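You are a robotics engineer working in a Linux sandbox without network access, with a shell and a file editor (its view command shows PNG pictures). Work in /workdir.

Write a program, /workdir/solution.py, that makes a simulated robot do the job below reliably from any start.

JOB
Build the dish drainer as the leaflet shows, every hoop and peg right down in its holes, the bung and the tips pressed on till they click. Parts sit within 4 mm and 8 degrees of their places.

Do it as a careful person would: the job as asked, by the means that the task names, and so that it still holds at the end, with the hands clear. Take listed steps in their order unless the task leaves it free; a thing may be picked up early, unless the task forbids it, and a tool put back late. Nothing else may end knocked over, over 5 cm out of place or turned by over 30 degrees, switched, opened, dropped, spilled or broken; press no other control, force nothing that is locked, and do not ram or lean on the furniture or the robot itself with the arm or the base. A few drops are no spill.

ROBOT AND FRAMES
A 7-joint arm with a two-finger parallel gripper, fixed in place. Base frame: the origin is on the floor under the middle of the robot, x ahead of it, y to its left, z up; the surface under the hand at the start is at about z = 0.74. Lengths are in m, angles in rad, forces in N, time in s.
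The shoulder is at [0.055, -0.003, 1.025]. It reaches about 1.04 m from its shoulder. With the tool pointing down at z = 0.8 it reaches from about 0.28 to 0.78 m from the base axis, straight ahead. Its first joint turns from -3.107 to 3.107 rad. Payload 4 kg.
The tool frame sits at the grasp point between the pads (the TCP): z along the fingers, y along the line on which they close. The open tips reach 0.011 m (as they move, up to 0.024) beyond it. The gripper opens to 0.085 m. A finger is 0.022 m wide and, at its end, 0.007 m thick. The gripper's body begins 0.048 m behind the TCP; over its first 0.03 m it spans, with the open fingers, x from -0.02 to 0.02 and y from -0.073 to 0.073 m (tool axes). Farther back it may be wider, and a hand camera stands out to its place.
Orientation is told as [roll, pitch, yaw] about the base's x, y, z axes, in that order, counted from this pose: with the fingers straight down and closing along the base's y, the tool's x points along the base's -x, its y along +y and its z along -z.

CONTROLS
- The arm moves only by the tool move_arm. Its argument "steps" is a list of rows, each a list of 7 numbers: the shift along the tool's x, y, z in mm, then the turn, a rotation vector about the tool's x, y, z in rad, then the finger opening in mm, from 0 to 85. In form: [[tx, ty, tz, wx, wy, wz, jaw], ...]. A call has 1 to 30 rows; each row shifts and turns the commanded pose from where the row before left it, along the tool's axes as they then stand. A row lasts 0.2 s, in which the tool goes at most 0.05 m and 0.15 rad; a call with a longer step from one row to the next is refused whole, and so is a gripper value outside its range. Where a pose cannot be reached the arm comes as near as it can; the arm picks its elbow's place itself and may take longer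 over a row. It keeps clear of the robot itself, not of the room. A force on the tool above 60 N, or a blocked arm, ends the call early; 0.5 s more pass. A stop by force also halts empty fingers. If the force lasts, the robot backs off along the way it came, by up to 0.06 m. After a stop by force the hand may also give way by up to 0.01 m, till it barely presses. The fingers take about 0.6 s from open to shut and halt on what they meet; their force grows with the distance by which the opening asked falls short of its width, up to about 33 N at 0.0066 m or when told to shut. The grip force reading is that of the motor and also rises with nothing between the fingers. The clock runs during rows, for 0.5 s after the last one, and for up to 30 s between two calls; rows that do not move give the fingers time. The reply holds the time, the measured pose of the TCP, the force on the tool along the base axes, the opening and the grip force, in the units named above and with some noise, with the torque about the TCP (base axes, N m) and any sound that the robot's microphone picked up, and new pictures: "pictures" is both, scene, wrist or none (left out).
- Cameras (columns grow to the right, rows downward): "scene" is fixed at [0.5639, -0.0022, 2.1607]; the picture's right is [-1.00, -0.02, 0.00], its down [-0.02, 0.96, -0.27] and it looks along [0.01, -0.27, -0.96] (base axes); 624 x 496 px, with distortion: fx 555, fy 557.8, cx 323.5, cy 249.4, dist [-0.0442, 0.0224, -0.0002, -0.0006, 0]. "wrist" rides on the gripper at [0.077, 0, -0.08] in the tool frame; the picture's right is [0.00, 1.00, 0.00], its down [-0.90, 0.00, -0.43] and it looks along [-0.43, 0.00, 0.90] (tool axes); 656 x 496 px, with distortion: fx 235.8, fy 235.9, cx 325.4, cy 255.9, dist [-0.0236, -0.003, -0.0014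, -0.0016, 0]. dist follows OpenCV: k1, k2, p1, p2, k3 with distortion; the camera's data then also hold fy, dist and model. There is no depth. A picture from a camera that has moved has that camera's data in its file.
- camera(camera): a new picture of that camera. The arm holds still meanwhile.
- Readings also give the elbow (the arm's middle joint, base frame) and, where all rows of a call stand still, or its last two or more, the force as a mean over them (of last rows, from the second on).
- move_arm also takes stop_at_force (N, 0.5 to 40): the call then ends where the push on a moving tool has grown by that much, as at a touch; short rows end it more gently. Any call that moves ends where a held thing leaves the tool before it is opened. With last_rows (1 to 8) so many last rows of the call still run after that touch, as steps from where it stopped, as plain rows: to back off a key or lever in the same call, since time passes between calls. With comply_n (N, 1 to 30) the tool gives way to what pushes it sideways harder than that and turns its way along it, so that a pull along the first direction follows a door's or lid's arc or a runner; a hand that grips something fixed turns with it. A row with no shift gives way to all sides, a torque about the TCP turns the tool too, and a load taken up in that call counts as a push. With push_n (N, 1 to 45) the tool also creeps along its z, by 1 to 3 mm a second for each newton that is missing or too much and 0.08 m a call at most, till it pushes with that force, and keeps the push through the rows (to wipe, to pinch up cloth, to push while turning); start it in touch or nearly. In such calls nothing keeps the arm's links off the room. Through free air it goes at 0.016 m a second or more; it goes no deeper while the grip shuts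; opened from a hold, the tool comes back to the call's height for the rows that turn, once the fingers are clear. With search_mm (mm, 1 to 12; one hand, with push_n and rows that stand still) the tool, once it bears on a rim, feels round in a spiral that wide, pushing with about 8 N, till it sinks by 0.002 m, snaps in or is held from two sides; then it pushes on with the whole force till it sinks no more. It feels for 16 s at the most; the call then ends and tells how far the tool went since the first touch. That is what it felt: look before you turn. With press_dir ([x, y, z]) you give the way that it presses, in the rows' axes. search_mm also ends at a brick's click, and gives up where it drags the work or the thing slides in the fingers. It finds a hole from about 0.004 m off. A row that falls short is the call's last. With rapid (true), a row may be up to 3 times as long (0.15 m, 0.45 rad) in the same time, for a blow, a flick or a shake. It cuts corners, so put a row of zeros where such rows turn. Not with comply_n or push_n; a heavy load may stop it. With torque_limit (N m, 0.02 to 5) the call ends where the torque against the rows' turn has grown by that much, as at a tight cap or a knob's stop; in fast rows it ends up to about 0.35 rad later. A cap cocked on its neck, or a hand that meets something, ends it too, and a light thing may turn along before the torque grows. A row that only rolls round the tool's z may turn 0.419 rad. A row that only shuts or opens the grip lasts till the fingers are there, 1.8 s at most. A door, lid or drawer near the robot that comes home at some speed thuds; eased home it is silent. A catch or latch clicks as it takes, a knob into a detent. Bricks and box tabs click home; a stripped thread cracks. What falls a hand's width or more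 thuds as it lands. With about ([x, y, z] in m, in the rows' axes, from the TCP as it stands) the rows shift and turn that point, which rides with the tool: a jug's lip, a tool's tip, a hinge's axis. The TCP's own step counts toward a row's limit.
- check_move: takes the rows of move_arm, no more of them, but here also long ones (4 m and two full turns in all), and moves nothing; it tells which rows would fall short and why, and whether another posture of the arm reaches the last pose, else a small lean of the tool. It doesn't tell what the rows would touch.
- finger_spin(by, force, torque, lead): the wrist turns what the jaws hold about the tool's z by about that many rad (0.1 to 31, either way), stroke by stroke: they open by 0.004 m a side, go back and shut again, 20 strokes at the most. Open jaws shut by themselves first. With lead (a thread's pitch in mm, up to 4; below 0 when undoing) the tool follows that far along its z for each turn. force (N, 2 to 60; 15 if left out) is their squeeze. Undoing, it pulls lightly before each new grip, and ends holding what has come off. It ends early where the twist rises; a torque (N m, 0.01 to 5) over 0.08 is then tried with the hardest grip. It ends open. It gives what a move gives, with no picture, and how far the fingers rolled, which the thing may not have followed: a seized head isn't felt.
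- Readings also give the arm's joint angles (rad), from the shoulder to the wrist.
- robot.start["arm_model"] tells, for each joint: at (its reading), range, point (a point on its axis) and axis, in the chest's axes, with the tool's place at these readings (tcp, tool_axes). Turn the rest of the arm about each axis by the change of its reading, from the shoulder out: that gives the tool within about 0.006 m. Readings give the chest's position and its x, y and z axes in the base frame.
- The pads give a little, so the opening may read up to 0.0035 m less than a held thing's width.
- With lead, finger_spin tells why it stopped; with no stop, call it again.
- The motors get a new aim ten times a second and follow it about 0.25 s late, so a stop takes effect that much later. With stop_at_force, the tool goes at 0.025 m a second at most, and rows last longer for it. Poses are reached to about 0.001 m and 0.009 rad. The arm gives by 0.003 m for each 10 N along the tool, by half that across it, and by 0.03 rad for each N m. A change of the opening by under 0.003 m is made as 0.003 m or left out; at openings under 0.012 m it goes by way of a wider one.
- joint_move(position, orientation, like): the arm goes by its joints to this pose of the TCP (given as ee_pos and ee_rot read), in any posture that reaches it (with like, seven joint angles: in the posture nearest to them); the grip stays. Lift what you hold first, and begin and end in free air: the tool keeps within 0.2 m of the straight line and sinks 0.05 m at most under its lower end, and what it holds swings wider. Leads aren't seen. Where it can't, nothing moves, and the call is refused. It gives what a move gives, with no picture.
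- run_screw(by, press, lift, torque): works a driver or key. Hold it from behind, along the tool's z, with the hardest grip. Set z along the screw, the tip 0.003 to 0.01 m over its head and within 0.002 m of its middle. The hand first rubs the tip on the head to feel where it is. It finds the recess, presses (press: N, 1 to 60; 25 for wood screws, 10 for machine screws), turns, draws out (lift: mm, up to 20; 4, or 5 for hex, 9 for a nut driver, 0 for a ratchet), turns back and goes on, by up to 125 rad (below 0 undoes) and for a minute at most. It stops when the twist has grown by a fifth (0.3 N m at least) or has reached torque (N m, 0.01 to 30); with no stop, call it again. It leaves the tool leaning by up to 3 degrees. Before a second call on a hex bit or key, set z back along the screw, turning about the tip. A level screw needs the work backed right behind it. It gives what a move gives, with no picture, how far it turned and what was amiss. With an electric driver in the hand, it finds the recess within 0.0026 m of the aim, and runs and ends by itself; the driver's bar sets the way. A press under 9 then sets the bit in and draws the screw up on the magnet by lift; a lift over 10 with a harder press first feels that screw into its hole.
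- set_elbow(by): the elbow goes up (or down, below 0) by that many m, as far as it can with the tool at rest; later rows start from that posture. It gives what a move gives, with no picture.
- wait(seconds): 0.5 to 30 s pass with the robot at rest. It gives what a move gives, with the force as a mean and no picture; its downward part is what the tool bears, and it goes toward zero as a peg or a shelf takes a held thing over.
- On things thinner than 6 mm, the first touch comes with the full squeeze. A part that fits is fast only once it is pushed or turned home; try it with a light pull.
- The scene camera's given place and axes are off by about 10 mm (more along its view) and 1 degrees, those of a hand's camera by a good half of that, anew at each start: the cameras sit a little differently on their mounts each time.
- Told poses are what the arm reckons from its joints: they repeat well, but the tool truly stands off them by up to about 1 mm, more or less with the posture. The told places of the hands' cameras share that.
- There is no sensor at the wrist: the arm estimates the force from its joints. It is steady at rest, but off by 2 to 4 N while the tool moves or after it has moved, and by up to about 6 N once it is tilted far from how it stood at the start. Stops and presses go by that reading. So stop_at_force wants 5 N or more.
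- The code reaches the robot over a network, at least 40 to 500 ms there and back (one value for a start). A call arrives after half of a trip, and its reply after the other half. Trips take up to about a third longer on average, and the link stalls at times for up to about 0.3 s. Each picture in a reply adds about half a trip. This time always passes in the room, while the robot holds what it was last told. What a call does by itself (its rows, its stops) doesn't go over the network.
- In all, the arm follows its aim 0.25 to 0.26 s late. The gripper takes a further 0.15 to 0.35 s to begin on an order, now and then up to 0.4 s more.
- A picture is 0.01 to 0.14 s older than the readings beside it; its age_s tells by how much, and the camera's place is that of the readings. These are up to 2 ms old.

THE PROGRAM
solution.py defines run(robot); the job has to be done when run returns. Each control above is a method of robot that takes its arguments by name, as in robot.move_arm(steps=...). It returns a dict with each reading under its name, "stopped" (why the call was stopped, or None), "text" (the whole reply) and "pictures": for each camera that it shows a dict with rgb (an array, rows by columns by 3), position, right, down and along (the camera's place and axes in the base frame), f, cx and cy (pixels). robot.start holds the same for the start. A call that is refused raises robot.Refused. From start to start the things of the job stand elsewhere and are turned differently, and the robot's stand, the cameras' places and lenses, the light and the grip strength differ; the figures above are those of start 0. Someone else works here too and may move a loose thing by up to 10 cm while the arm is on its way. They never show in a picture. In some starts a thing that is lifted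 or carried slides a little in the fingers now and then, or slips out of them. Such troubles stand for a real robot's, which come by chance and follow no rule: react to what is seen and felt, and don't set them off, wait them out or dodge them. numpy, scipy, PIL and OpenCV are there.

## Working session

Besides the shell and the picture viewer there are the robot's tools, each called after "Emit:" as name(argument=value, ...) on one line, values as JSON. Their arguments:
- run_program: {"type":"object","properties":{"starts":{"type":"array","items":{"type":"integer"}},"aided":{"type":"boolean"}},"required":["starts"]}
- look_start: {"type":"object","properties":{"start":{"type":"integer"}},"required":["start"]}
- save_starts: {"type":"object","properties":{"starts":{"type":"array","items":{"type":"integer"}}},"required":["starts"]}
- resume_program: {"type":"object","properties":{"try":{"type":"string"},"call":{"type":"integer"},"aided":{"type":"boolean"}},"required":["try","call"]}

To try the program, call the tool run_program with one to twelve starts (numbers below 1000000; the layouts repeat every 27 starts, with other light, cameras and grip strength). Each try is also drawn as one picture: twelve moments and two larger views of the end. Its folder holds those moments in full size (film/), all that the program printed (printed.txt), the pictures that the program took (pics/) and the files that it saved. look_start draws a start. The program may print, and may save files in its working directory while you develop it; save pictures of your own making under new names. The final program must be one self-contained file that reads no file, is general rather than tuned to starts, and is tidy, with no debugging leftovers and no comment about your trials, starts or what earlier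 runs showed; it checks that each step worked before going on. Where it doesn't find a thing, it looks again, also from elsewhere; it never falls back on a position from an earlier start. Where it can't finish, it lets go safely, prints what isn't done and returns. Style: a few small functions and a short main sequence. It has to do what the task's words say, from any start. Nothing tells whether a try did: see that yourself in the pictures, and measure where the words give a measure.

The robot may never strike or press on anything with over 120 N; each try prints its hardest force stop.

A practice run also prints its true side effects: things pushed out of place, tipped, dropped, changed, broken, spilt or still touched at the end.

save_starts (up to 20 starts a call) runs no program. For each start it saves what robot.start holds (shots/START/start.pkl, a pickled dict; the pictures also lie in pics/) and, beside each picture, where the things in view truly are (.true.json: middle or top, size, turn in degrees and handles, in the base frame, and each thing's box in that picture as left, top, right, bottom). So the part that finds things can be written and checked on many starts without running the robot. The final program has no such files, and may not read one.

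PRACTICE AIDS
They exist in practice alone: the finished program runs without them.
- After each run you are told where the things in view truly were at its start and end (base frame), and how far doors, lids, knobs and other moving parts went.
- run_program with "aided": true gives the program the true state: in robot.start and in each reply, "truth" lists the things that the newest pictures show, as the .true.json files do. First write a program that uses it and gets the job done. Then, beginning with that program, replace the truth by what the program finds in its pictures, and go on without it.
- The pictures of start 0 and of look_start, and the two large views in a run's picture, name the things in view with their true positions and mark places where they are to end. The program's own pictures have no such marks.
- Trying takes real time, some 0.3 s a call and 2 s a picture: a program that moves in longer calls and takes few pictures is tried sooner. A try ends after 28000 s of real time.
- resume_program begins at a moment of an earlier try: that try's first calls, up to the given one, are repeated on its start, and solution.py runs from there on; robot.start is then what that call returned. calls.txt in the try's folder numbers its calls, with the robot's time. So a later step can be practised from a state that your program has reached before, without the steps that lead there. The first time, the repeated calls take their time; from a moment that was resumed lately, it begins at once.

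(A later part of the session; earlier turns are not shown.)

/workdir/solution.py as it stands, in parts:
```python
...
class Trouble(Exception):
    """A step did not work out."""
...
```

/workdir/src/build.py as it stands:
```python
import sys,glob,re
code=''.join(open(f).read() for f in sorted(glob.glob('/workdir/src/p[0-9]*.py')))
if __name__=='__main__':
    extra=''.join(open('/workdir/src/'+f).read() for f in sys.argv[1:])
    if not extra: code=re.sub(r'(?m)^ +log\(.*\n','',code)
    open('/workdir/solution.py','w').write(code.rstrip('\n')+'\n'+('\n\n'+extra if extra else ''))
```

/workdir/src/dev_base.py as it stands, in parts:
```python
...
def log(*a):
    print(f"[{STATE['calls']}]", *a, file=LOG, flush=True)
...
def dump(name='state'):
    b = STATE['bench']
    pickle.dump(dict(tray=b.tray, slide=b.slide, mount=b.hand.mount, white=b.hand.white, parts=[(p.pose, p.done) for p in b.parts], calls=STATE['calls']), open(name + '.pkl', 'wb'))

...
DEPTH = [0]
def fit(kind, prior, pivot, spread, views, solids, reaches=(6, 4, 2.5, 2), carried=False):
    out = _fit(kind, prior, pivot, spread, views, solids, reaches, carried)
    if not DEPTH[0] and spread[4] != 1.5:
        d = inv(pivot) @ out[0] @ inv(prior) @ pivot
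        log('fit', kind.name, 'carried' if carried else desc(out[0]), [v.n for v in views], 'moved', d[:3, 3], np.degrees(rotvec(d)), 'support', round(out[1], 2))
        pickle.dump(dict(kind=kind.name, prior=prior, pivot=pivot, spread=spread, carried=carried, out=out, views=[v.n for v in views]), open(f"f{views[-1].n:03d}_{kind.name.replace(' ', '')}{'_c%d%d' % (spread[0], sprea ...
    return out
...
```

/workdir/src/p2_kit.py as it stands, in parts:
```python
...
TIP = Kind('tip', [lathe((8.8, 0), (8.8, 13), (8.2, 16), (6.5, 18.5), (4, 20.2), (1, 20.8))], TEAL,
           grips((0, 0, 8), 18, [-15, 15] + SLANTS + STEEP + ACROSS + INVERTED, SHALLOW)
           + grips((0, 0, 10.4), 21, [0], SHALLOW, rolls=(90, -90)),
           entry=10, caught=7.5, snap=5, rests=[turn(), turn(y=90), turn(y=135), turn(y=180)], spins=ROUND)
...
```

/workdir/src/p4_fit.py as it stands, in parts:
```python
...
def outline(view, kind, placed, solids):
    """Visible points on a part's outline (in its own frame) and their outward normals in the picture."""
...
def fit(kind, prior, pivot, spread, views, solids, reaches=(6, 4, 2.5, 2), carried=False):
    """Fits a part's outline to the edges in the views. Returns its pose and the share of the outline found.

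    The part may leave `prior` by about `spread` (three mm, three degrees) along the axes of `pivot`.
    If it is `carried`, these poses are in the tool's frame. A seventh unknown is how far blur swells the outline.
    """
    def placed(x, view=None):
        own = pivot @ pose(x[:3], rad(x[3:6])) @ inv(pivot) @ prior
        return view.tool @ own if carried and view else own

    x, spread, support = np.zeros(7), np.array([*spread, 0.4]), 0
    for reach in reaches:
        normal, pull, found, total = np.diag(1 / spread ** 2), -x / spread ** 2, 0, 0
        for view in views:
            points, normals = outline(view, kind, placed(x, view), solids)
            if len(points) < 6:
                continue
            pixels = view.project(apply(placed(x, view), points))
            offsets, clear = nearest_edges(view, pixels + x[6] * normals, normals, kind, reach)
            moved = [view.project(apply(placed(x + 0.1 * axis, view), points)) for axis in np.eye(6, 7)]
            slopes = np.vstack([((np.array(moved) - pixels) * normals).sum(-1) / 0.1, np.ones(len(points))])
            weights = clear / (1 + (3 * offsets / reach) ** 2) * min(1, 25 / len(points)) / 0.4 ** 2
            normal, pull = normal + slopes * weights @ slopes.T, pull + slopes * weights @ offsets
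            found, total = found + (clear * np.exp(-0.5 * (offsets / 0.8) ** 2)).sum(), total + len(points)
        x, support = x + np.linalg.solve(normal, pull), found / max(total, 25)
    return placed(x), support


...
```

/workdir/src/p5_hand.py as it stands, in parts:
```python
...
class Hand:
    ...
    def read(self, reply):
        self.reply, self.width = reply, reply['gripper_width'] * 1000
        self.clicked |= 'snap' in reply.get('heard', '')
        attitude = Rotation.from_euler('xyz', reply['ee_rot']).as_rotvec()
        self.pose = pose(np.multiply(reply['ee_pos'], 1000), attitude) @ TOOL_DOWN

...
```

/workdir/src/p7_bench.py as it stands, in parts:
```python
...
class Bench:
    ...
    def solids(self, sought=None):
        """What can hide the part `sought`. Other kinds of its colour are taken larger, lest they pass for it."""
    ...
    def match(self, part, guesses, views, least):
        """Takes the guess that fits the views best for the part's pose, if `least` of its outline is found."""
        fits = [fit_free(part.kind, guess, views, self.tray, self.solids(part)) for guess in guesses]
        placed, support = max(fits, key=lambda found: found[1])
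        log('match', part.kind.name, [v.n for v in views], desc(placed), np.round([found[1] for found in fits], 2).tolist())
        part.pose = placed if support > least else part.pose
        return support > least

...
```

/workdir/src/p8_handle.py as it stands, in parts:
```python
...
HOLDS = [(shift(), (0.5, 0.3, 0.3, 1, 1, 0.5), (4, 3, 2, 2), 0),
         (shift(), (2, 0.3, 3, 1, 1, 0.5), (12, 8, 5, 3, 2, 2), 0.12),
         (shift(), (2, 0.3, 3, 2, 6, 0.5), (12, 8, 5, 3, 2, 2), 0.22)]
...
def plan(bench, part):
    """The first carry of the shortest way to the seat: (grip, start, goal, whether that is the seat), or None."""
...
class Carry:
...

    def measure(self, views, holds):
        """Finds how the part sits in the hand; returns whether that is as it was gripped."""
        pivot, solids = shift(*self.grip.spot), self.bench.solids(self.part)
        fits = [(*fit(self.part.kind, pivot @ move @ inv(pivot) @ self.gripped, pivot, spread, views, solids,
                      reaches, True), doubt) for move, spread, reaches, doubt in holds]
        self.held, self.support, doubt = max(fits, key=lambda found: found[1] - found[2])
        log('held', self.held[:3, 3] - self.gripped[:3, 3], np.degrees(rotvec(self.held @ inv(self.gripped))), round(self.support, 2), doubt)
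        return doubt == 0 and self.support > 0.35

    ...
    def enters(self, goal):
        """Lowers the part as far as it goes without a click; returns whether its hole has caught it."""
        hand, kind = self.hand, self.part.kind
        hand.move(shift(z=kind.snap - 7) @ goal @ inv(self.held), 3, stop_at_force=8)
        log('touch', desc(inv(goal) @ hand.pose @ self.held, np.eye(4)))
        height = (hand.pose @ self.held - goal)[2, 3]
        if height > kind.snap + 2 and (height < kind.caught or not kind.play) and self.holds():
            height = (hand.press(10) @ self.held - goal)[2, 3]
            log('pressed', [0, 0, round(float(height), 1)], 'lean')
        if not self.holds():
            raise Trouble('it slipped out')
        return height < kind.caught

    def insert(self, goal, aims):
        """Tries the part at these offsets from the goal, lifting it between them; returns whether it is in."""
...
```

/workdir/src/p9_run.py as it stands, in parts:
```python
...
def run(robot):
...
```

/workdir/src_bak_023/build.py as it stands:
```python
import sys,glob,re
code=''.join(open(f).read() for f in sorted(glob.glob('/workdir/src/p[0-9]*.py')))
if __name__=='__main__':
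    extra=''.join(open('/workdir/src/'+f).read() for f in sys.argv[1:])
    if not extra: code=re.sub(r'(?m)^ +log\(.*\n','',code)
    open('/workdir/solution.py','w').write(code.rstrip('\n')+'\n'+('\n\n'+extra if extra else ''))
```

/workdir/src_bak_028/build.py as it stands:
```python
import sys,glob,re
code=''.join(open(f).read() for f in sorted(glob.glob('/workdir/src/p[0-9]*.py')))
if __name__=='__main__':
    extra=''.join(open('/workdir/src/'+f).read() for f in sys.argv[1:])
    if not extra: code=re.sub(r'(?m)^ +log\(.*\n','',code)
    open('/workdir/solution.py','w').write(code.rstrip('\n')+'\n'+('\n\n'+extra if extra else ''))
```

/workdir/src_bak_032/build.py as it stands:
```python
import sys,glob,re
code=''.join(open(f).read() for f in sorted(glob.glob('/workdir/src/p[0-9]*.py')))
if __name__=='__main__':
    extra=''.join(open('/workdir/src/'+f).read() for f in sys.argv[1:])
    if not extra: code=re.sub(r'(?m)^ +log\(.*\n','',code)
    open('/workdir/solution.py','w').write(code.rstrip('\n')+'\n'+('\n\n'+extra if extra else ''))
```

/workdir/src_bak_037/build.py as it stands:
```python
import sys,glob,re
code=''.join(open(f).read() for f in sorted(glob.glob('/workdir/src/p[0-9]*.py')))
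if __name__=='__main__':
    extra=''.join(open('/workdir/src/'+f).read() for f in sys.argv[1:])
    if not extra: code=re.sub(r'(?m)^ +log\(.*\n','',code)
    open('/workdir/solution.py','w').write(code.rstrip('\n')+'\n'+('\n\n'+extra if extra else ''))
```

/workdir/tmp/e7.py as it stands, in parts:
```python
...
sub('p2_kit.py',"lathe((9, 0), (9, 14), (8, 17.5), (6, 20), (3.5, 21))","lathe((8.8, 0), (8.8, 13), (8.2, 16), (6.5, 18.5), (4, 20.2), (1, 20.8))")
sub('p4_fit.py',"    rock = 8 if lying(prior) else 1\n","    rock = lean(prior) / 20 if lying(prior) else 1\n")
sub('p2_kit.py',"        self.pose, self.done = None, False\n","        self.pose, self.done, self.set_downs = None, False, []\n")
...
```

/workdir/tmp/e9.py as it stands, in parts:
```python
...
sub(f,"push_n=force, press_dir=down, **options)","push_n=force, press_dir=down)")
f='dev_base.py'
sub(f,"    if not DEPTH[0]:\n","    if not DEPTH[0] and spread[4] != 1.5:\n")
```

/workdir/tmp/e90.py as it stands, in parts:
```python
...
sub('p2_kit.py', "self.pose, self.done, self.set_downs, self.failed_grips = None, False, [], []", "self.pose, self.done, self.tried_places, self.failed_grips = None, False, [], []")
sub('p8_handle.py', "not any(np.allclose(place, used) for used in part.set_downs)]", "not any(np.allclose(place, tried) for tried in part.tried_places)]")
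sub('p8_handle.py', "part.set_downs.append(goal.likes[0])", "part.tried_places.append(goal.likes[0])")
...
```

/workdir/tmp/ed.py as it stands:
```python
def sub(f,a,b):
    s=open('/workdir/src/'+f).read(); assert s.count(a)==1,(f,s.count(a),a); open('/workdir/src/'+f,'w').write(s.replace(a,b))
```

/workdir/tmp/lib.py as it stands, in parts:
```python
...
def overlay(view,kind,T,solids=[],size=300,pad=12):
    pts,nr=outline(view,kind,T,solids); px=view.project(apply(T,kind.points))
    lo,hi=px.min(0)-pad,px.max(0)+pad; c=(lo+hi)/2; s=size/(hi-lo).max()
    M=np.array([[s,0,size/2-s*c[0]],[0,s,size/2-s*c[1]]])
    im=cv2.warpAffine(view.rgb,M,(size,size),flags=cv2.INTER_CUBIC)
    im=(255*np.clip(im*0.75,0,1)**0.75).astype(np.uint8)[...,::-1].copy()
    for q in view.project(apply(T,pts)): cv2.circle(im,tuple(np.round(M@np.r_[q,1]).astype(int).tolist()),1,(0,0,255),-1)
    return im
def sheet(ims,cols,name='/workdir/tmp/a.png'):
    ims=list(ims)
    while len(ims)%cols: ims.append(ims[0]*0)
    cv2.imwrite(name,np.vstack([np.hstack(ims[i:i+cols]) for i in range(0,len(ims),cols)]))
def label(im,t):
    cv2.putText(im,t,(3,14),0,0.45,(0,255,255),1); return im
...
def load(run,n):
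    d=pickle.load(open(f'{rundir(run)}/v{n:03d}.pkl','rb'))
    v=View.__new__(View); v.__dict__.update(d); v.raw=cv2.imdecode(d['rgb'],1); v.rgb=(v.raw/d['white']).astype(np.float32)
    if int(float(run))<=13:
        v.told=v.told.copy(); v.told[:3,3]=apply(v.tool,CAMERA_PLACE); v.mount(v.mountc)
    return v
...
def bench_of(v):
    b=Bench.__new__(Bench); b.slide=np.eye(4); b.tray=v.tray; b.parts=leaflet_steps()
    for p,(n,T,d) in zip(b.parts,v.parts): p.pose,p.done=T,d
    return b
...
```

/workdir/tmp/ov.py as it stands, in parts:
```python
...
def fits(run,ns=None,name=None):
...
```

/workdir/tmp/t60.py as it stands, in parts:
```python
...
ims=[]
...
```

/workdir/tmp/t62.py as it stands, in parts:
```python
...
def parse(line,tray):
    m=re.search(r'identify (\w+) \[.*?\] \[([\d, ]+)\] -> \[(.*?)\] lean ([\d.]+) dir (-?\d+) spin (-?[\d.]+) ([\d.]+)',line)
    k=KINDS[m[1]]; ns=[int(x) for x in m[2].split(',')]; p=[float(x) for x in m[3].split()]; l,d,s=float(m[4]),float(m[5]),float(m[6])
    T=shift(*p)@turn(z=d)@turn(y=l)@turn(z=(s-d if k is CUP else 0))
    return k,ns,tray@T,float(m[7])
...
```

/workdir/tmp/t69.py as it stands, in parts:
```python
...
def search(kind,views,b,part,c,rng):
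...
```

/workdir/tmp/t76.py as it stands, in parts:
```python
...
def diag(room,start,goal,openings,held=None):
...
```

```bash
cd /workdir; python3 - <<'EOF'
import glob,re
rows=[]
for f in sorted(glob.glob('/workdir/runs/0[2-4][0-9]_start*/log.txt')):
    L=open(f).read().split('\n'); plan=None; w=None; fits=[]
    for l in L:
        if ' PLAN ' in l: plan=l; fits=[]
        m=re.search(r' w ([\d.]+) j',l)
        if m: w=float(m.group(1))
        if 'carried' in l: fits.append(l)
        m=re.match(r'\[(\d+)\] held \[(.*?)\] \[(.*?)\] ([\d.]+) ?([\d.]*)',l)
        if m and plan and (' tip ' in plan or ' bung ' in plan or ' cup ' in plan):
            d=[float(x) for x in m.group(2).split()]
            sup=[float(x.split()[-1]) for x in fits[:3]]
            rows.append((f.split('/')[3],m.group(1),plan.split()[2],plan.split()[3],re.search(r'w (\d+)',plan).group(1),re.search(r'spot \[(.*?)\]',plan).group(1),w,d,float(m.group(4)),m.group(5),sup))
import collections
print(collections.Counter(r[2] for r in rows))
for r in rows:
    if r[9] not in ('0','') or r[8]<0.4: print(*r)
import numpy as np
for k in('tip','bung','cup'):
    R=[r for r in rows if r[2]==k and len(r[10])==3]
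    diff=np.array([max(r[10][1]-.12,r[10][2]-.22)-r[10][0] for r in R]); print(k,len(R),np.round(np.percentile(diff,[5,25,50,75,90,95,99]),2))
    W=np.array([r[6]-float(r[4]) for r in R]); print(' width',np.round(np.percentile(W,[0,5,25,50,75,95,100]),1))
EOF
```

```text
Counter({'tip': 155, 'bung': 113, 'cup': 60})
026_start36 343 tip seat1/0 18  0.  0. 19. 12.9 [0.0, 0.0, 0.0] 0.0 0 [0.0, 0.0, 0.0]
026_start36 349 tip seat1/0 18  0.  0. 19. 12.9 [0.0, 0.0, 0.0] 0.0 0 [0.0, 0.0, 0.0]
026_start37 507 tip seat37/55 18 -8.  0. 21. 17.5 [1.1, 1.0, -2.0] 0.6 0.03 [0.56, 0.57, 0.59]
026_start44 169 cup seat10/10 54 0. 0. 8. 54.3 [-1.9, -1.0, -0.9] 0.39 0 [0.39, 0.36, 0.36]
029_start48 115 cup seat9/10 54 0. 0. 8. 54.0 [1.4, -0.8, -0.3] 0.36 0 [0.36, 0.41, 0.42]
029_start50 175 cup seat9/10 76 0.  0.  2.3 76.5 [1.3, -0.1, -0.1] 0.36 0 [0.36, 0.38, 0.39]
029_start51 435 tip seat1/0 18  0.  0. 19. 13.2 [0.0, 0.0, 0.0] 0.0 0 [0.0, 0.0, 0.0]
029_start51 441 tip seat1/0 18  0.  0. 19. 13.2 [0.0, 0.0, 0.0] 0.0 0 [0.0, 0.0, 0.0]
029_start52 141 cup seat10/10 54 0. 0. 8. 54.3 [2.0, -2.0, 0.0] 0.28 0 [0.28, 0.35, 0.37]
029_start52 147 cup seat10/10 54 0. 0. 8. 54.3 [0.3, -0.4, -0.5] 0.33 0 [0.28, 0.35, 0.37]
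029_start55 279 bung seat35/55 16  0.  0. 21. 15.1 [0.2, -0.7, -0.1] 0.84 0.03 [0.81, 0.84, 0.86]
029_start55 461 bung seat35/55 16  0.  0. 20. 15.1 [1.2, -0.3, -1.6] 0.84 0.03 [0.86, 0.86, 0.86]
029_start55 688 bung seat35/55 16  0.  0. 20. 15.1 [2.6, -0.4, -3.6] 0.83 0.03 [0.85, 0.81, 0.83]
029_start55 868 bung seat35/55 16  0.  0. 20. 14.8 [2.1, -0.5, -3.3] 0.88 0.03 [0.83, 0.85, 0.85]
029_start57 139 cup seat20/20 54 0. 0. 8. 54.0 [4.3, -0.9, -1.3] 0.45 0.12 [0.18, 0.45, 0.42]
029_start57 145 cup seat20/20 54 0. 0. 8. 54.0 [0.1, -3.2, 3.8] 0.38 0.03 [0.18, 0.45, 0.42]
029_start57 159 cup seat20/20 54 0. 0. 8. 54.0 [-1.5, -3.3, 3.2] 0.38 0.03 [0.18, 0.45, 0.42]
029_start71 142 cup seat10/10 54 0. 0. 8. 54.3 [-0.2, -1.5, -0.4] 0.3 0 [0.3, 0.31, 0.35]
032_start111 54 cup seat20/20 54 0. 0. 8. 53.9 [1.4, 0.2, 0.6] 0.29 0 [0.29, 0.4, 0.33]
032_start111 60 cup seat20/20 54 0. 0. 8. 53.9 [-0.3, 1.5, 2.6] 0.47 0.03 [0.29, 0.4, 0.33]
032_start113 56 cup stage20/20 54 0. 0. 8. 53.9 [-3.8, 0.6, -1.6] 0.36 0 [0.36, 0.4, 0.47]
032_start115 56 cup seat34/35 76 0.  0.  2.3 76.2 [0.9, 0.2, -0.0] 0.28 0 [0.28, 0.3, 0.35]
033_start20 156 cup seat2/0 54 0. 0. 8. 54.0 [1.7, 0.4, -0.3] 0.35 0 [0.35, 0.42, 0.44]
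033_start46 114 cup seat10/10 54 0. 0. 8. 54.0 [-1.6, -0.1, -1.1] 0.42 0.12 [0.25, 0.42, 0.41]
033_start46 120 cup seat10/10 54 0. 0. 8. 54.0 [-1.7, 0.1, -0.8] 0.47 0.03 [0.25, 0.42, 0.41]
033_start47 100 bung seat35/55 16  0.  0. 20. 15.5 [4.0, -0.1, -4.4] 0.9 0.03 [0.81, 0.77, 0.77]
033_start47 144 bung seat35/55 16  0.  0. 20. 15.5 [3.6, -0.2, -3.8] 0.89 0.03 [0.81, 0.77, 0.77]
033_start73 139 cup seat10/10 54 0. 0. 8. 54.5 [-0.7, -2.9, -0.7] 0.35 0 [0.35, 0.46, 0.46]
033_start73 145 cup seat10/10 54 0. 0. 8. 54.5 [-0.6, -0.7, -2.0] 0.44 0.03 [0.35, 0.46, 0.46]
033_start73 159 cup seat10/10 54 0. 0. 8. 54.0 [-3.0, -0.8, -0.8] 0.4 0.03 [0.35, 0.46, 0.46]
038_start219 140 cup seat20/20 54 0. 0. 8. 54.0 [1.8, 0.4, 2.3] 0.47 0.12 [0.24, 0.47, 0.46]
038_start219 147 cup seat20/20 54 0. 0. 8. 54.0 [-0.4, 0.3, 1.8] 0.54 0.12 [0.24, 0.47, 0.46]
038_start221 119 cup stage29/30 54 0. 0. 8. 53.8 [-2.7, 1.1, -1.9] 0.39 0 [0.39, 0.44, 0.49]
038_start230 136 cup seat21/20 76 0.  0.  2.3 76.0 [1.3, 0.1, -0.1] 0.28 0 [0.28, 0.28, 0.28]
038_start237 115 cup seat10/10 54 0. 0. 8. 54.0 [2.5, -1.9, 0.1] 0.38 0 [0.38, 0.4, 0.42]
038_start241 143 cup seat9/10 54 0. 0. 8. 54.0 [1.9, -1.1, -0.2] 0.37 0 [0.37, 0.45, 0.46]
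040_start555 348 tip seat39/55 18  8.  0. 21. 14.8 [-4.8, 0.4, 10.4] 0.84 0.12 [0.58, 0.84, 0.82]
040_start555 355 tip seat39/55 18  8.  0. 21. 16.3 [-4.9, 0.6, 11.0] 0.64 0.12 [0.58, 0.84, 0.82]
tip 155 [-0.16 -0.13 -0.12 -0.11 -0.09 -0.08  0.04]
 width [-5.1 -3.9 -3.6 -3.3 -3.1 -2.8 -0.3]
bung 113 [-0.17 -0.13 -0.11 -0.1  -0.09 -0.08 -0.07]
 width [-2.  -1.5 -1.2 -0.9 -0.6 -0.4 -0.1]
cup 60 [-0.13 -0.12 -0.1  -0.05  0.05  0.11  0.15]
 width [-0.2 -0.1  0.   0.   0.3  0.5  0.9]
```

```bash
cd /workdir; cat tmp/lib.py | head -50; cat > tmp/t83.py <<'EOF'
import sys,glob,pickle,re; sys.path.insert(0,'/workdir/tmp')
from lib import *
import lib
EOF
ls runs/040_start555/f07[46]*
```

```text
import sys,pickle,time,glob
sys.path.insert(0,'/workdir/src')
import build
exec(build.code)
np.set_printoptions(precision=2,suppress=True,linewidth=160)
def oldview(run,f,mount=np.eye(4),white=180):
    d=pickle.load(open(f'/workdir/runs/{run}/{f}.pkl','rb'))
    T=shift(*d['p']*1000);T[:3,:3]=d['R']
    return View(d['pic'],T,d['last']['gripper_width']*1000,mount,white)
def overlay(view,kind,T,solids=[],size=300,pad=12):
    pts,nr=outline(view,kind,T,solids); px=view.project(apply(T,kind.points))
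    lo,hi=px.min(0)-pad,px.max(0)+pad; c=(lo+hi)/2; s=size/(hi-lo).max()
    M=np.array([[s,0,size/2-s*c[0]],[0,s,size/2-s*c[1]]])
    im=cv2.warpAffine(view.rgb,M,(size,size),flags=cv2.INTER_CUBIC)
    im=(255*np.clip(im*0.75,0,1)**0.75).astype(np.uint8)[...,::-1].copy()
    for q in view.project(apply(T,pts)): cv2.circle(im,tuple(np.round(M@np.r_[q,1]).astype(int).tolist()),1,(0,0,255),-1)
    return im
def sheet(ims,cols,name='/workdir/tmp/a.png'):
    ims=list(ims)
    while len(ims)%cols: ims.append(ims[0]*0)
    cv2.imwrite(name,np.vstack([np.hstack(ims[i:i+cols]) for i in range(0,len(ims),cols)]))
def label(im,t):
    cv2.putText(im,t,(3,14),0,0.45,(0,255,255),1); return im
def desc(T,tray=np.eye(4)):
    L=inv(tray)@T; return f"{np.round(L[:3,3],1)} lean {lean(L):.1f} dir {np.degrees(np.arctan2(L[1,2],L[0,2])):.0f} spin {np.degrees(np.arctan2(-L[0,1],L[1,1])):.1f}"

def rundir(run):
    r,_,st=str(run).partition('.')
    return glob.glob(f'/workdir/runs/{int(r):03d}_start{st or "*"}')[0]
def load(run,n):
    d=pickle.load(open(f'{rundir(run)}/v{n:03d}.pkl','rb'))
    v=View.__new__(View); v.__dict__.update(d); v.raw=cv2.imdecode(d['rgb'],1); v.rgb=(v.raw/d['white']).astype(np.float32)
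    if int(float(run))<=13:
        v.told=v.told.copy(); v.told[:3,3]=apply(v.tool,CAMERA_PLACE); v.mount(v.mountc)
    return v
def state(run): return pickle.load(open(f'{rundir(run)}/state.pkl','rb'))
def bench_of(v):
    b=Bench.__new__(Bench); b.slide=np.eye(4); b.tray=v.tray; b.parts=leaflet_steps()
    for p,(n,T,d) in zip(b.parts,v.parts): p.pose,p.done=T,d
    return b
def truth(v):
    out=[]
    for t in (v.truth or []):
        out.append((t['name'],apply(inv(v.tray),np.multiply(t['centre'],1000)),t.get('yaw'),t.get('tilt'),t['size']))
    return out

def seat_of(b,p): return b.seat_of(p)
runs/040_start555/f074_peg.pkl
runs/040_start555/f074_tip_c01.pkl
runs/040_start555/f074_tip_c21.pkl
runs/040_start555/f074_tip_c26.pkl
runs/040_start555/f076_tip_c01.pkl
runs/040_start555/f076_tip_c21.pkl
runs/040_start555/f076_tip_c26.pkl
```

```bash
cd /workdir/tmp; cat > e93.py <<'EOF'
from ed import sub
sub('p4_fit.py', "reaches=(6, 4, 2.5, 2), carried=False):", "reaches=(6, 4, 2.5, 2), carrier=None):")
sub('p4_fit.py', """    If it is `carried`, these poses are in the tool's frame. A seventh unknown is how far blur swells the outline.
""", """    For a carried part, `carrier(view)` is the frame of these poses. A seventh unknown is how blur swells the outline.
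""")
sub('p4_fit.py', "return view.tool @ own if carried and view else own", "return carrier(view) @ own if carrier and view else own")
sub('p8_handle.py', "reaches, True), doubt) for", "reaches, self.carrier), doubt) for")
sub('p8_handle.py', '''    def measure(self, views, holds):''', '''    def carrier(self, view):
        """The tool's frame at a view, narrowed as far as the grip squashes a hollow rubber tip."""
        squash = min(1, (view.opening + 0.8) / self.grip.width) if self.part.kind is TIP else 1
        return view.tool @ np.diag([1, squash, 1, 1])

    def measure(self, views, holds):''')
sub('dev_base.py', "pickle.dump(dict(kind=kind.name, prior=prior, pivot=pivot, spread=spread, carried=carried,", "pickle.dump(dict(kind=kind.name, prior=prior, pivot=pivot, spread=spread, carried=bool(carried),")
EOF
python3 e93.py; cat > t83.py <<'EOF'
import sys,glob,pickle,re; sys.path.insert(0,'/workdir/tmp')
from lib import *
rows=[]; ims=[]
for f in sorted(glob.glob('/workdir/runs/0[34][0-9]_start*/f*_tip_c01.pkl')):
    d=pickle.load(open(f,'rb')); run=f.split('/')[3]; run=f"{int(run[:3])}.{run.split('start')[1]}"
    if len(d['views'])>1: continue
    v=load(run,d['views'][0]); b=bench_of(v)
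    part=next(p for p in b.parts if p.kind is TIP and not p.done); solids=b.solids(part)
    w=21 if abs(d['prior'][1,2])>0.9 else 18
    out=[]
    for s in (1,min(1,(v.opening+0.8)/w)):
        car=lambda view:view.tool@np.diag([1,s,1,1])
        fits=[fit(TIP,d['prior'],d['pivot'],sp,[v],solids,re_,car) for _,sp,re_,_ in HOLDS]
        out+=[fits[0][1],fits[1][1],fits[2][1],*(fits[0][0]-d['prior'])[[0,2],3],*(fits[1][0]-d['prior'])[[0,2],3]]
    if len(ims)<24 and (len(rows)%5==0 or '555' in run): ims.append(label(overlay(v,TIP,car(v)@fits[0][0],solids,240),f'{run} {w} {v.opening:.1f} {fits[0][1]:.2f}'))
    rows.append([w,v.opening]+out)
    if '555' in run or w==21: print(run,d['views'],np.array(rows[-1]))
R=np.array(rows); np.save('/workdir/tmp/t83.npy',R)
for w in (18,21):
    r=R[R[:,0]==w]; print(w,len(r))
    for q in (0,5,50,95,100): print(q,np.percentile(r,q,axis=0))
sheet(ims,8)
EOF
time python3 t83.py
```

```text
33.55 [75] [21.   17.3   0.9   0.91  0.91 -0.98 -0.39  0.69 -2.19  0.95  0.95  0.96 -1.01 -0.33  0.01 -1.46]
38.232 [84] [21.   17.7   0.88  0.87  0.88 -0.17 -0.04 -0.05 -0.22  0.84  0.81  0.8  -0.18 -0.03 -1.05  0.94]
40.544 [81] [21.   16.8   0.86  0.88  0.89  0.17  0.09 -1.05  1.81  0.88  0.88  0.85  0.18  0.07  0.18  0.08]
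40.555 [66] [18.   15.1   0.85  0.85  0.86 -0.4  -0.02 -0.63  0.28  0.7   0.61  0.72 -0.3  -0.02  0.33 -0.8 ]
40.555 [74] [18.   14.8   0.58  0.84  0.82  0.07  0.24 -4.81 10.39  0.65  0.63  0.68 -0.17  0.08 -1.14  2.13]
18 82
0 [18.   13.9   0.48  0.45  0.45 -1.49 -0.43 -4.81 -0.67  0.4   0.42  0.47 -1.43 -0.52 -2.38 -1.98]
5 [18.   14.31  0.52  0.52  0.49 -1.04 -0.24 -2.57 -0.08  0.52  0.56  0.62 -1.09 -0.31 -1.51 -1.6 ]
50 [18.   14.8   0.63  0.64  0.62 -0.28 -0.03 -0.82  0.68  0.74  0.74  0.76 -0.22 -0.11  0.23 -0.79]
95 [18.   15.1   0.77  0.78  0.8   0.47  0.21 -0.25  3.76  0.84  0.85  0.86  0.57  0.13  1.07  1.76]
100 [18.   15.2   0.85  0.85  0.86  0.58  0.29  0.12 10.39  0.9   0.91  0.91  0.78  0.28  1.63  2.96]
21 3
0 [21.   16.8   0.86  0.87  0.88 -0.98 -0.39 -1.05 -2.19  0.84  0.81  0.8  -1.01 -0.33 -1.05 -1.46]
5 [21.   16.85  0.86  0.87  0.89 -0.9  -0.35 -0.95 -1.99  0.85  0.81  0.81 -0.93 -0.3  -0.94 -1.3 ]
50 [21.   17.3   0.88  0.88  0.89 -0.17 -0.04 -0.05 -0.22  0.88  0.88  0.85 -0.18 -0.03  0.01  0.08]
95 [21.   17.66  0.9   0.9   0.91  0.14  0.07  0.61  1.61  0.95  0.95  0.95  0.14  0.06  0.17  0.86]
100 [21.   17.7   0.9   0.91  0.91  0.17  0.09  0.69  1.81  0.95  0.95  0.96  0.18  0.07  0.18  0.94]
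real	0m10.129s
user	0m9.334s
sys	0m0.573s
```

View /workdir/tmp/a.png

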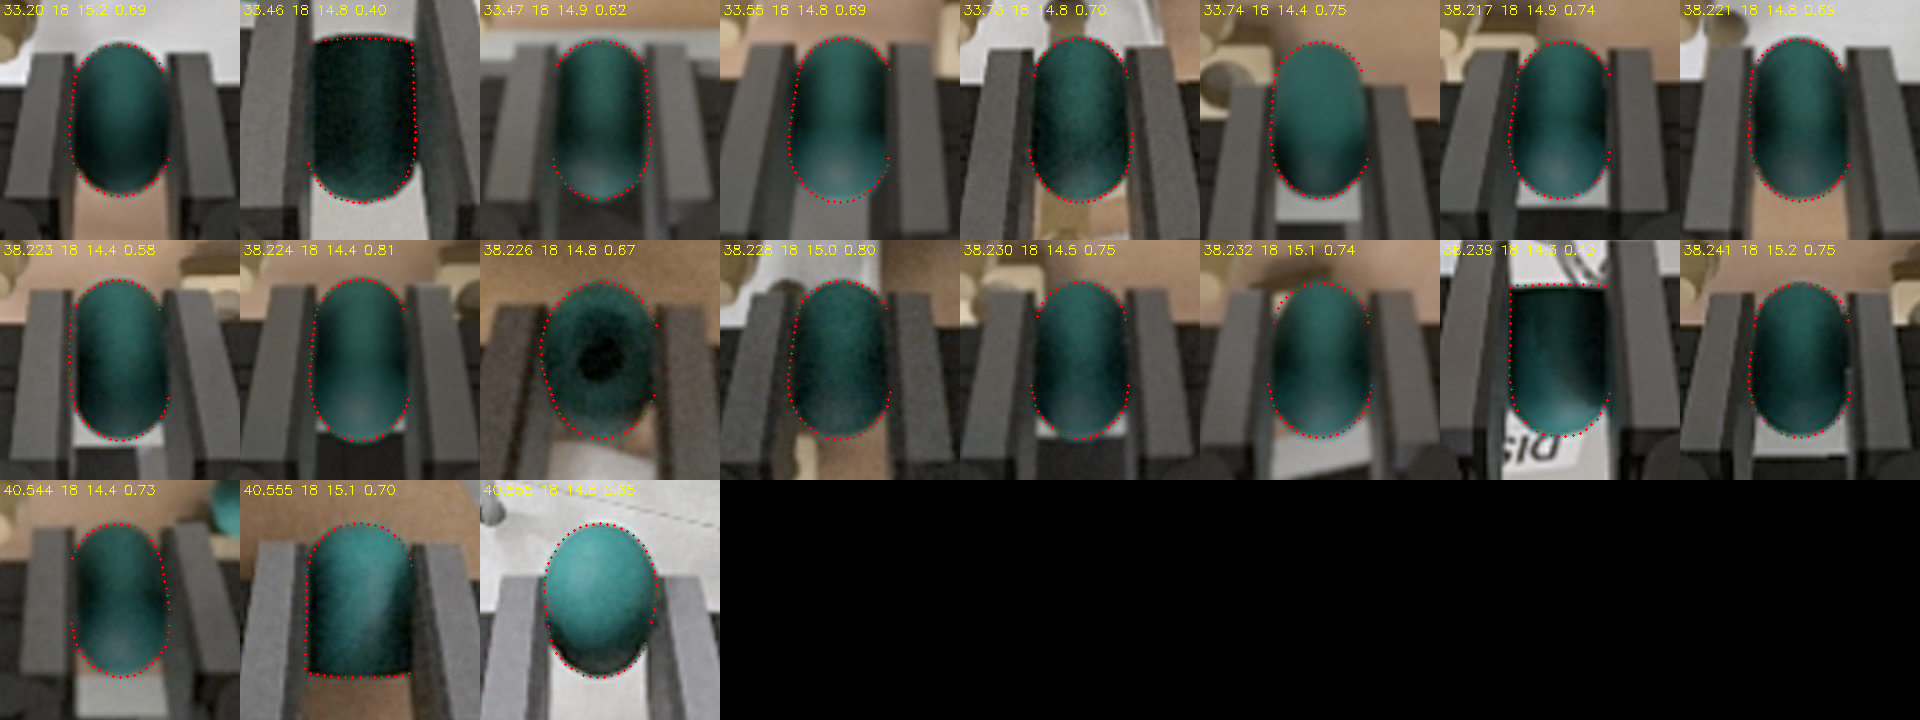

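```bash
cd /workdir; python3 - <<'EOF'
import glob,re,collections
import numpy as np
C=collections.Counter(); H=collections.defaultdict(list); odd=[]; slips=collections.Counter(); carries=collections.Counter()
for f in sorted(glob.glob('/workdir/runs/0[2-4][0-9]_start*/log.txt')):
    L=open(f).read().split('\n'); plan=None; prev=''
    if any('FORCED' in l or l.startswith('[0] drops') for l in L): continue
    for l in L:
        if ' PLAN ' in l and 'none' not in l: plan=l; k=' '.join(plan.split()[2:4]) if 'hoop' in plan else plan.split()[2]; carries[k]+=1
        m=re.match(r'\[(\d+)\] touch \[(.*?)\]',l)
        if m and plan:
            h=float(m.group(2).split()[-1]); key=(k,'stopped' if 'stopped' in prev else 'free','snap' if 'snap' in prev else '')
            C[key]+=1; H[key].append(h)
            if key[1]=='free' and k in('tip','bung'): odd.append((f.split('/')[3],m.group(1),k,h,key[2]))
        if 'left the tool' in l: slips[(k,'lift' if "{'stop_at_force': 15}" in l else l.split(' t ')[0][-40:])]+=1; 
        if 'move_arm' in l: prev=l
for k in sorted(C): print(k,C[k],np.round(np.percentile(H[k],[0,5,50,95,100]),1))
print(odd); print(slips); print(carries)
EOF
grep -h MISHAP runs/0[2-4][0-9]_start*/log.txt | cut -d' ' -f3- | cut -c1-50 | sort | uniq -c | sort -rn
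```

```text
('bung', 'stopped', '') 274 [ 5.7  6.3 18.4 23.9 25. ]
('cup', 'free', '') 3 [-0.7 -0.6 -0.2  0.2  0.2]
('cup', 'stopped', '') 53 [-2.3 -0.7  0.4 14.9 17.6]
('divider', 'free', '') 12 [-7.2 -7.1 -1.9  0.   0.1]
('divider', 'stopped', '') 53 [-0.6 -0.4  0.4 85.4 86.2]
('peg', 'free', '') 1 [1.1 1.1 1.1 1.1 1.1]
('peg', 'stopped', '') 175 [-0.8 -0.3  0.2  0.9  1.7]
('plate hoop', 'free', '') 10 [-7.1 -6.6 -4.4  0.1  0.2]
('plate hoop', 'stopped', '') 267 [-3.2 -0.4  0.2  1.1 22.6]
('tall hoop', 'free', '') 28 [-3.5 -1.  -0.6  0.3  0.6]
('tall hoop', 'stopped', '') 135 [-1.1 -0.9 -0.3  0.8 17.7]
('tip', 'free', '') 10 [0.1 1.7 4.2 4.7 4.8]
('tip', 'stopped', '') 171 [-3.3  4.4  5.1 10.  21.2]
('tip', 'stopped', 'snap') 1 [22.4 22.4 22.4 22.4 22.4]
[('022_start5', '472', 'tip', 4.2, ''), ('023_start22', '633', 'tip', 3.7, ''), ('023_start22', '663', 'tip', 4.4, ''), ('023_start7', '306', 'tip', 4.2, ''), ('026_start41', '379', 'tip', 4.5, ''), ('026_start41', '410', 'tip', 3.7, ''), ('026_start41', '441', 'tip', 4.8, ''), ('029_start57', '544', 'tip', 4.3, ''), ('038_start230', '504', 'tip', 4.6, ''), ('040_start555', '357', 'tip', 0.1, '')]
Counter({('plate hoop', 'lift'): 9, ('tall hoop', 'lift'): 2, ('divider', '[185]    move_arm 14 '): 1, ('divider', 'e commanded pose is now the measured one'): 1, ('tall hoop', '[279]    move_arm 8 '): 1, ('tall hoop', '[181]    move_arm 8 '): 1, ('tall hoop', '[197]    move_arm 8 '): 1})
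Counter({'plate hoop': 284, 'tip': 206, 'peg': 176, 'bung': 127, 'tall hoop': 66, 'divider': 54, 'cup': 53})
     39 there is no way to grip it
     18 the held thing left the tool
     15 it did not come up
     13 it does not go in
     12 there is no clear way
     11 the fingers missed it
     11 it is no longer there
      4 it is not seen in its seat
      2 the fingers met something
      2 it is not to be seen
      2 it does not sit right in the hand
      1 stopped in row 12: the held thing left the tool; t
```

```bash
cd /workdir; python3 - <<'EOF'
import glob,re
for f in sorted(glob.glob('/workdir/runs/0[2-4][0-9]_start*/log.txt')):
    L=open(f).read().split('\n'); plan=None
    for i,l in enumerate(L):
        if ' PLAN ' in l and 'none' not in l: plan=l
        m=re.match(r'\[(\d+)\] touch \[(.*?)\]',l)
        if m and plan and ' tip ' in plan:
            h=float(m.group(2).split()[-1])
            if h<4.1 or h>7:
                nxt=[x[x.index(']')+2:][:48] for x in L[i+1:i+22] if re.search(r'\] (pressed|placed|MISHAP|touch)',x)][:2]
                print(f.split('/')[3],m.group(1),plan.split()[3],m.group(2),'snap' if any('snap' in x for x in L[i-1:i+3]) else '',nxt)
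EOF
```

```text
021_start8 445 seat45/45 -0.2  0.3 -3.3  ['placed [-0.2 -0.   0.1] lean 1.7 dir 166 spin -0']
023_start22 633 seat2/0 -1.4  0.4  3.7  ['placed [-0.2  0.7  0.6] lean 2.0 dir 129 spin 0.']
023_start4 383 seat46/45  0.  -0.4  3.7  ['placed [-0.5  0.5 -0.2] lean 0.7 dir -162 spin 0']
026_start37 494 seat37/55  0.3 -0.2 10.1  ['pressed [0, 0, 9.6] lean', 'touch [ 0.  -0.4  4.8] lean 0.2 dir 96 spin 0.2']
026_start38 406 seat1/0 -0.7  0.3  4.   ['placed [ 0.  -0.5  0.1] lean 1.3 dir 130 spin 0.']
026_start39 377 seat1/0 -0.1 -0.1  7.3  ['pressed [0, 0, 4.4] lean', 'placed [0.3 0.9 0.2] lean 1.6 dir 139 spin -0.1 ']
026_start41 410 seat1/0 -1.5 -0.1  3.7  ['placed [0.  0.3 0.9] lean 0.8 dir 125 spin 0.4 0']
026_start43 373 seat45/45 -0.2 -0.3  7.2  ['pressed [0, 0, 5.9] lean', 'placed [-0.2  0.3 -0.5] lean 0.9 dir 163 spin -0']
029_start50 398 seat34/55  1.1 -0.3 10.   ['pressed [0, 0, 9.5] lean', 'touch [ 0.6 -1.1  4.3] lean 0.1 dir 145 spin -0.']
029_start54 397 seat1/0 -1.6  0.8  7.1  ['pressed [0, 0, 6.1] lean', 'placed [-0.8  0.5  0.2] lean 2.4 dir 145 spin 0.']
029_start57 411 seat1/0 -1.4 -0.8 13.5  ['pressed [0, 0, 8.7] lean', 'touch [-1.5  0.6 22.4] lean 0.2 dir -32 spin 0.2']
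029_start57 425 seat1/0 -1.5  0.6 22.4 snap ['pressed [0, 0, 20.5] lean', 'touch [ 0.6  1.  20.9] lean 0.0 dir 113 spin 0.1']
029_start57 430 seat1/0  0.6  1.  20.9  ['pressed [0, 0, 20.5] lean', 'touch [-0.8  0.4 21.2] lean 0.5 dir 11 spin 0.1']
029_start57 435 seat1/0 -0.8  0.4 21.2  ['pressed [0, 0, 20.8] lean', 'touch [ 0.5  0.4 21.2] lean 0.1 dir -103 spin 0.']
029_start57 440 seat1/0  0.5  0.4 21.2  ['pressed [0, 0, 20.7] lean', 'touch [ 0.2  0.5 20.9] lean 0.2 dir 153 spin 0.2']
029_start57 445 seat1/0  0.2  0.5 20.9  ['pressed [0, 0, 20.4] lean', 'touch [-0.4 -0.1 20.9] lean 0.1 dir 151 spin 0.2']
029_start57 450 seat1/0 -0.4 -0.1 20.9  ['pressed [0, 0, 20.6] lean', 'touch [-0.4 -0.4  3.8] lean 0.1 dir -174 spin -0']
029_start57 455 seat1/0 -0.4 -0.4  3.8  ['placed [ 0.3 -0.1 -0.1] lean 1.1 dir -141 spin -']
033_start73 418 seat9/10 -1.   0.1 10.4  ['pressed [0, 0, 4.7] lean', 'placed [-0.5  1.6  1. ] lean 1.0 dir 164 spin 0.']
040_start544 420 seat54/35 -0.8 -0.1 10.  snap ['pressed [0, 0, 0.3] lean', 'placed [-0.5 -0.1 -0.5] lean 0.7 dir -160 spin 0']
040_start555 357 seat39/55 -0.2  0.3  0.1  ['placed [-0.  0. -0.] lean 0.0 dir 0 spin -0.0 0.', 'placed [ 0.3  0.7 -0.3] lean 0.0 dir 70 spin -0.']
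```

```bash
cd /workdir/tmp; cat > e94.py <<'EOF'
from ed import sub
sub('p8_handle.py', """            raise Trouble('it slipped out')
        return height < kind.caught
""", """            raise Trouble('it slipped out')
        met_nothing = kind.snap and height < kind.snap - 3 and not hand.clicked
        return height < kind.caught and not met_nothing
""")
EOF
python3 e94.py; cd ..; python3 src/build.py dev_base.py dev_run.py; python3 -c "import ast;ast.parse(open('solution.py').read())"; grep -n "carried" src/p*.py src/dev_base.py | cut -c1-170; sed -n '/=== PART 14/,$p' runs/029_start57/log.txt | sed -n '/^\[40[3-9]\]/,/^\[426\]/p' | grep -v 'fit tip carried' | cut -c1-200 | head -34
```

```text
src/p2_kit.py:173:    """The parts in the leaflet's order; among equals, so that none is carried over another."""
src/p4_fit.py:59:    For a carried part, `carrier(view)` is the frame of these poses. A seventh unknown is how blur swells the outline.
src/dev_base.py:50:def fit(kind, prior, pivot, spread, views, solids, reaches=(6, 4, 2.5, 2), carried=False):
src/dev_base.py:51:    out = _fit(kind, prior, pivot, spread, views, solids, reaches, carried)
src/dev_base.py:54:        log('fit', kind.name, 'carried' if carried else desc(out[0]), [v.n for v in views], 'moved', d[:3, 3], np.degrees(rotvec(d)), 'support', round(
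src/dev_base.py:55:        pickle.dump(dict(kind=kind.name, prior=prior, pivot=pivot, spread=spread, carried=bool(carried), out=out, views=[v.n for v in views]), open(f"f
[403]    move_arm 1  t 818.8 [ 358.  -123.3   35.6] F [0.9, -1.1, 1.1] w 32.5 j [-1.6  0.9 -0.2  1.2  0.2  1.   0. ] 
[404]    move_arm 9 {'stop_at_force': 9} t 821.4 [ 359.2 -122.7    2.5] F [0.1, -0.4, 2.5] w 32.5 j [-1.6  1.  -0.2  1.2  0.2  0.9  0. ] 
[405]    move_arm 1  t 822.9 [ 359.2 -122.7    2.7] F [0.1, -0.4, 3.0] w 14.8 j [-1.6  1.  -0.2  1.2  0.2  0.9  0. ] 
[406]    move_arm 7 {'stop_at_force': 15} t 825.0 [ 358.9 -123.    28.2] F [1.1, -0.1, -1.5] w 14.8 j [-1.6  0.9 -0.2  1.2  0.2  1.   0. ] 
[407]    move_arm 17  t 829.2 [ 85.8 -10.1 141.8] F [-0.1, 0.6, -0.1] w 14.8 j [-1.1  0.8 -0.3  1.2  0.2  1.2 -0.2] 
[409]    look 80
[409] held [ 2.4 -0.   0.7] [ 0.  -0.4 -0. ] 0.68 0
[409] fit peg [ 64.9  -5.4 -17. ] lean 0.1 dir -53 spin -105.0 [80] moved [ 0.4  0.  -0. ] [-0.1  0.1  0. ] support 0.91
[410]    move_arm 3  t 832.1 [ 64.8  -7.5 141.9] F [-0.6, -1.7, -1.1] w 17.3 j [-1.1  0.8 -0.3  1.2  0.2  1.2 -0.2] 
[411]    move_arm 9 {'stop_at_force': 8} t 834.1 [ 64.1  -6.2 133.1] F [0.4, -1.8, 0.7] w 17.7 j [-1.1  0.8 -0.3  1.2  0.2  1.2 -0.3] ["stopped in row 7: the force on the tool changed by as much as wa
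[411] touch [-1.4 -0.8 13.5] lean 0.1 dir -45 spin -0.2
[412]    move_arm 10 {'push_n': 10} t 836.8 [ 64.4  -6.6 128.3] F [-2.1, 0.6, 9.5] w 17.7 j [-1.1  0.8 -0.3  1.2  0.2  1.2 -0.3] 
[413]    move_arm 7 {'push_n': 3} t 839.0 [ 64.6  -7.  128.4] F [-0.6, -0.2, 3.6] w 17.7 j [-1.1  0.8 -0.3  1.2  0.2  1.2 -0.3] 
[413] pressed [0, 0, 8.7] lean
[414]    move_arm 4 {'stop_at_force': 15} t 840.6 [ 64.3  -7.3 140.7] F [0.9, 0.0, -0.4] w 17.7 j [-1.1  0.8 -0.3  1.2  0.2  1.2 -0.2] 
[415]    move_arm 5  t 842.4 [ 86.4 -11.4 139.8] F [0.5, 1.4, 1.0] w 17.7 j [-1.1  0.8 -0.3  1.2  0.2  1.2 -0.2] 
[417]    look 81
[418]    move_arm 5  t 845.6 [ 79.7   6.4 155. ] F [-1.1, -0.2, 0.5] w 17.7 j [-1.1  0.8 -0.3  1.1  0.2  1.3 -0.2] 
[420]    look 82
[421]    move_arm 5  t 848.9 [ 65.5  -4.6 145.3] F [-0.4, -2.2, 4.4] w 17.7 j [-1.1  0.8 -0.3  1.2  0.2  1.2 -0.2] 
[423]    look 83
[423] held [ 2.7 -0.1  0.7] [ 0.6  0.6 -0.1] 0.83 0
[423] fit peg [ 64.6  -5.2 -17. ] lean 0.7 dir -33 spin -105.0 [81] moved [-0.1 -0.4  0. ] [-0.6  0.2 -0. ] support 0.11
[424]    move_arm 1  t 852.3 [ 64.6  -6.3 144.9] F [-0.3, -1.3, 10.7] w 17.7 j [-1.1  0.8 -0.3  1.2  0.2  1.3 -0.2] 
[425]    move_arm 10 {'stop_at_force': 8} t 854.0 [ 65.3  -6.3 142. ] F [-1.7, 1.2, -0.7] w 17.7 j [-1.1  0.8 -0.3  1.2  0.2  1.2 -0.2] ['heard: snap', "stopped in row 5: the force on the tool changed
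[425] touch [-1.5  0.6 22.4] lean 0.2 dir -32 spin 0.2
[426]    move_arm 10 {'push_n': 10} t 856.7 [ 64.4  -5.8 140.1] F [0.2, -1.3, 10.2] w 17.7 j [-1.1  0.8 -0.3  1.2  0.2  1.2 -0.2] 
```

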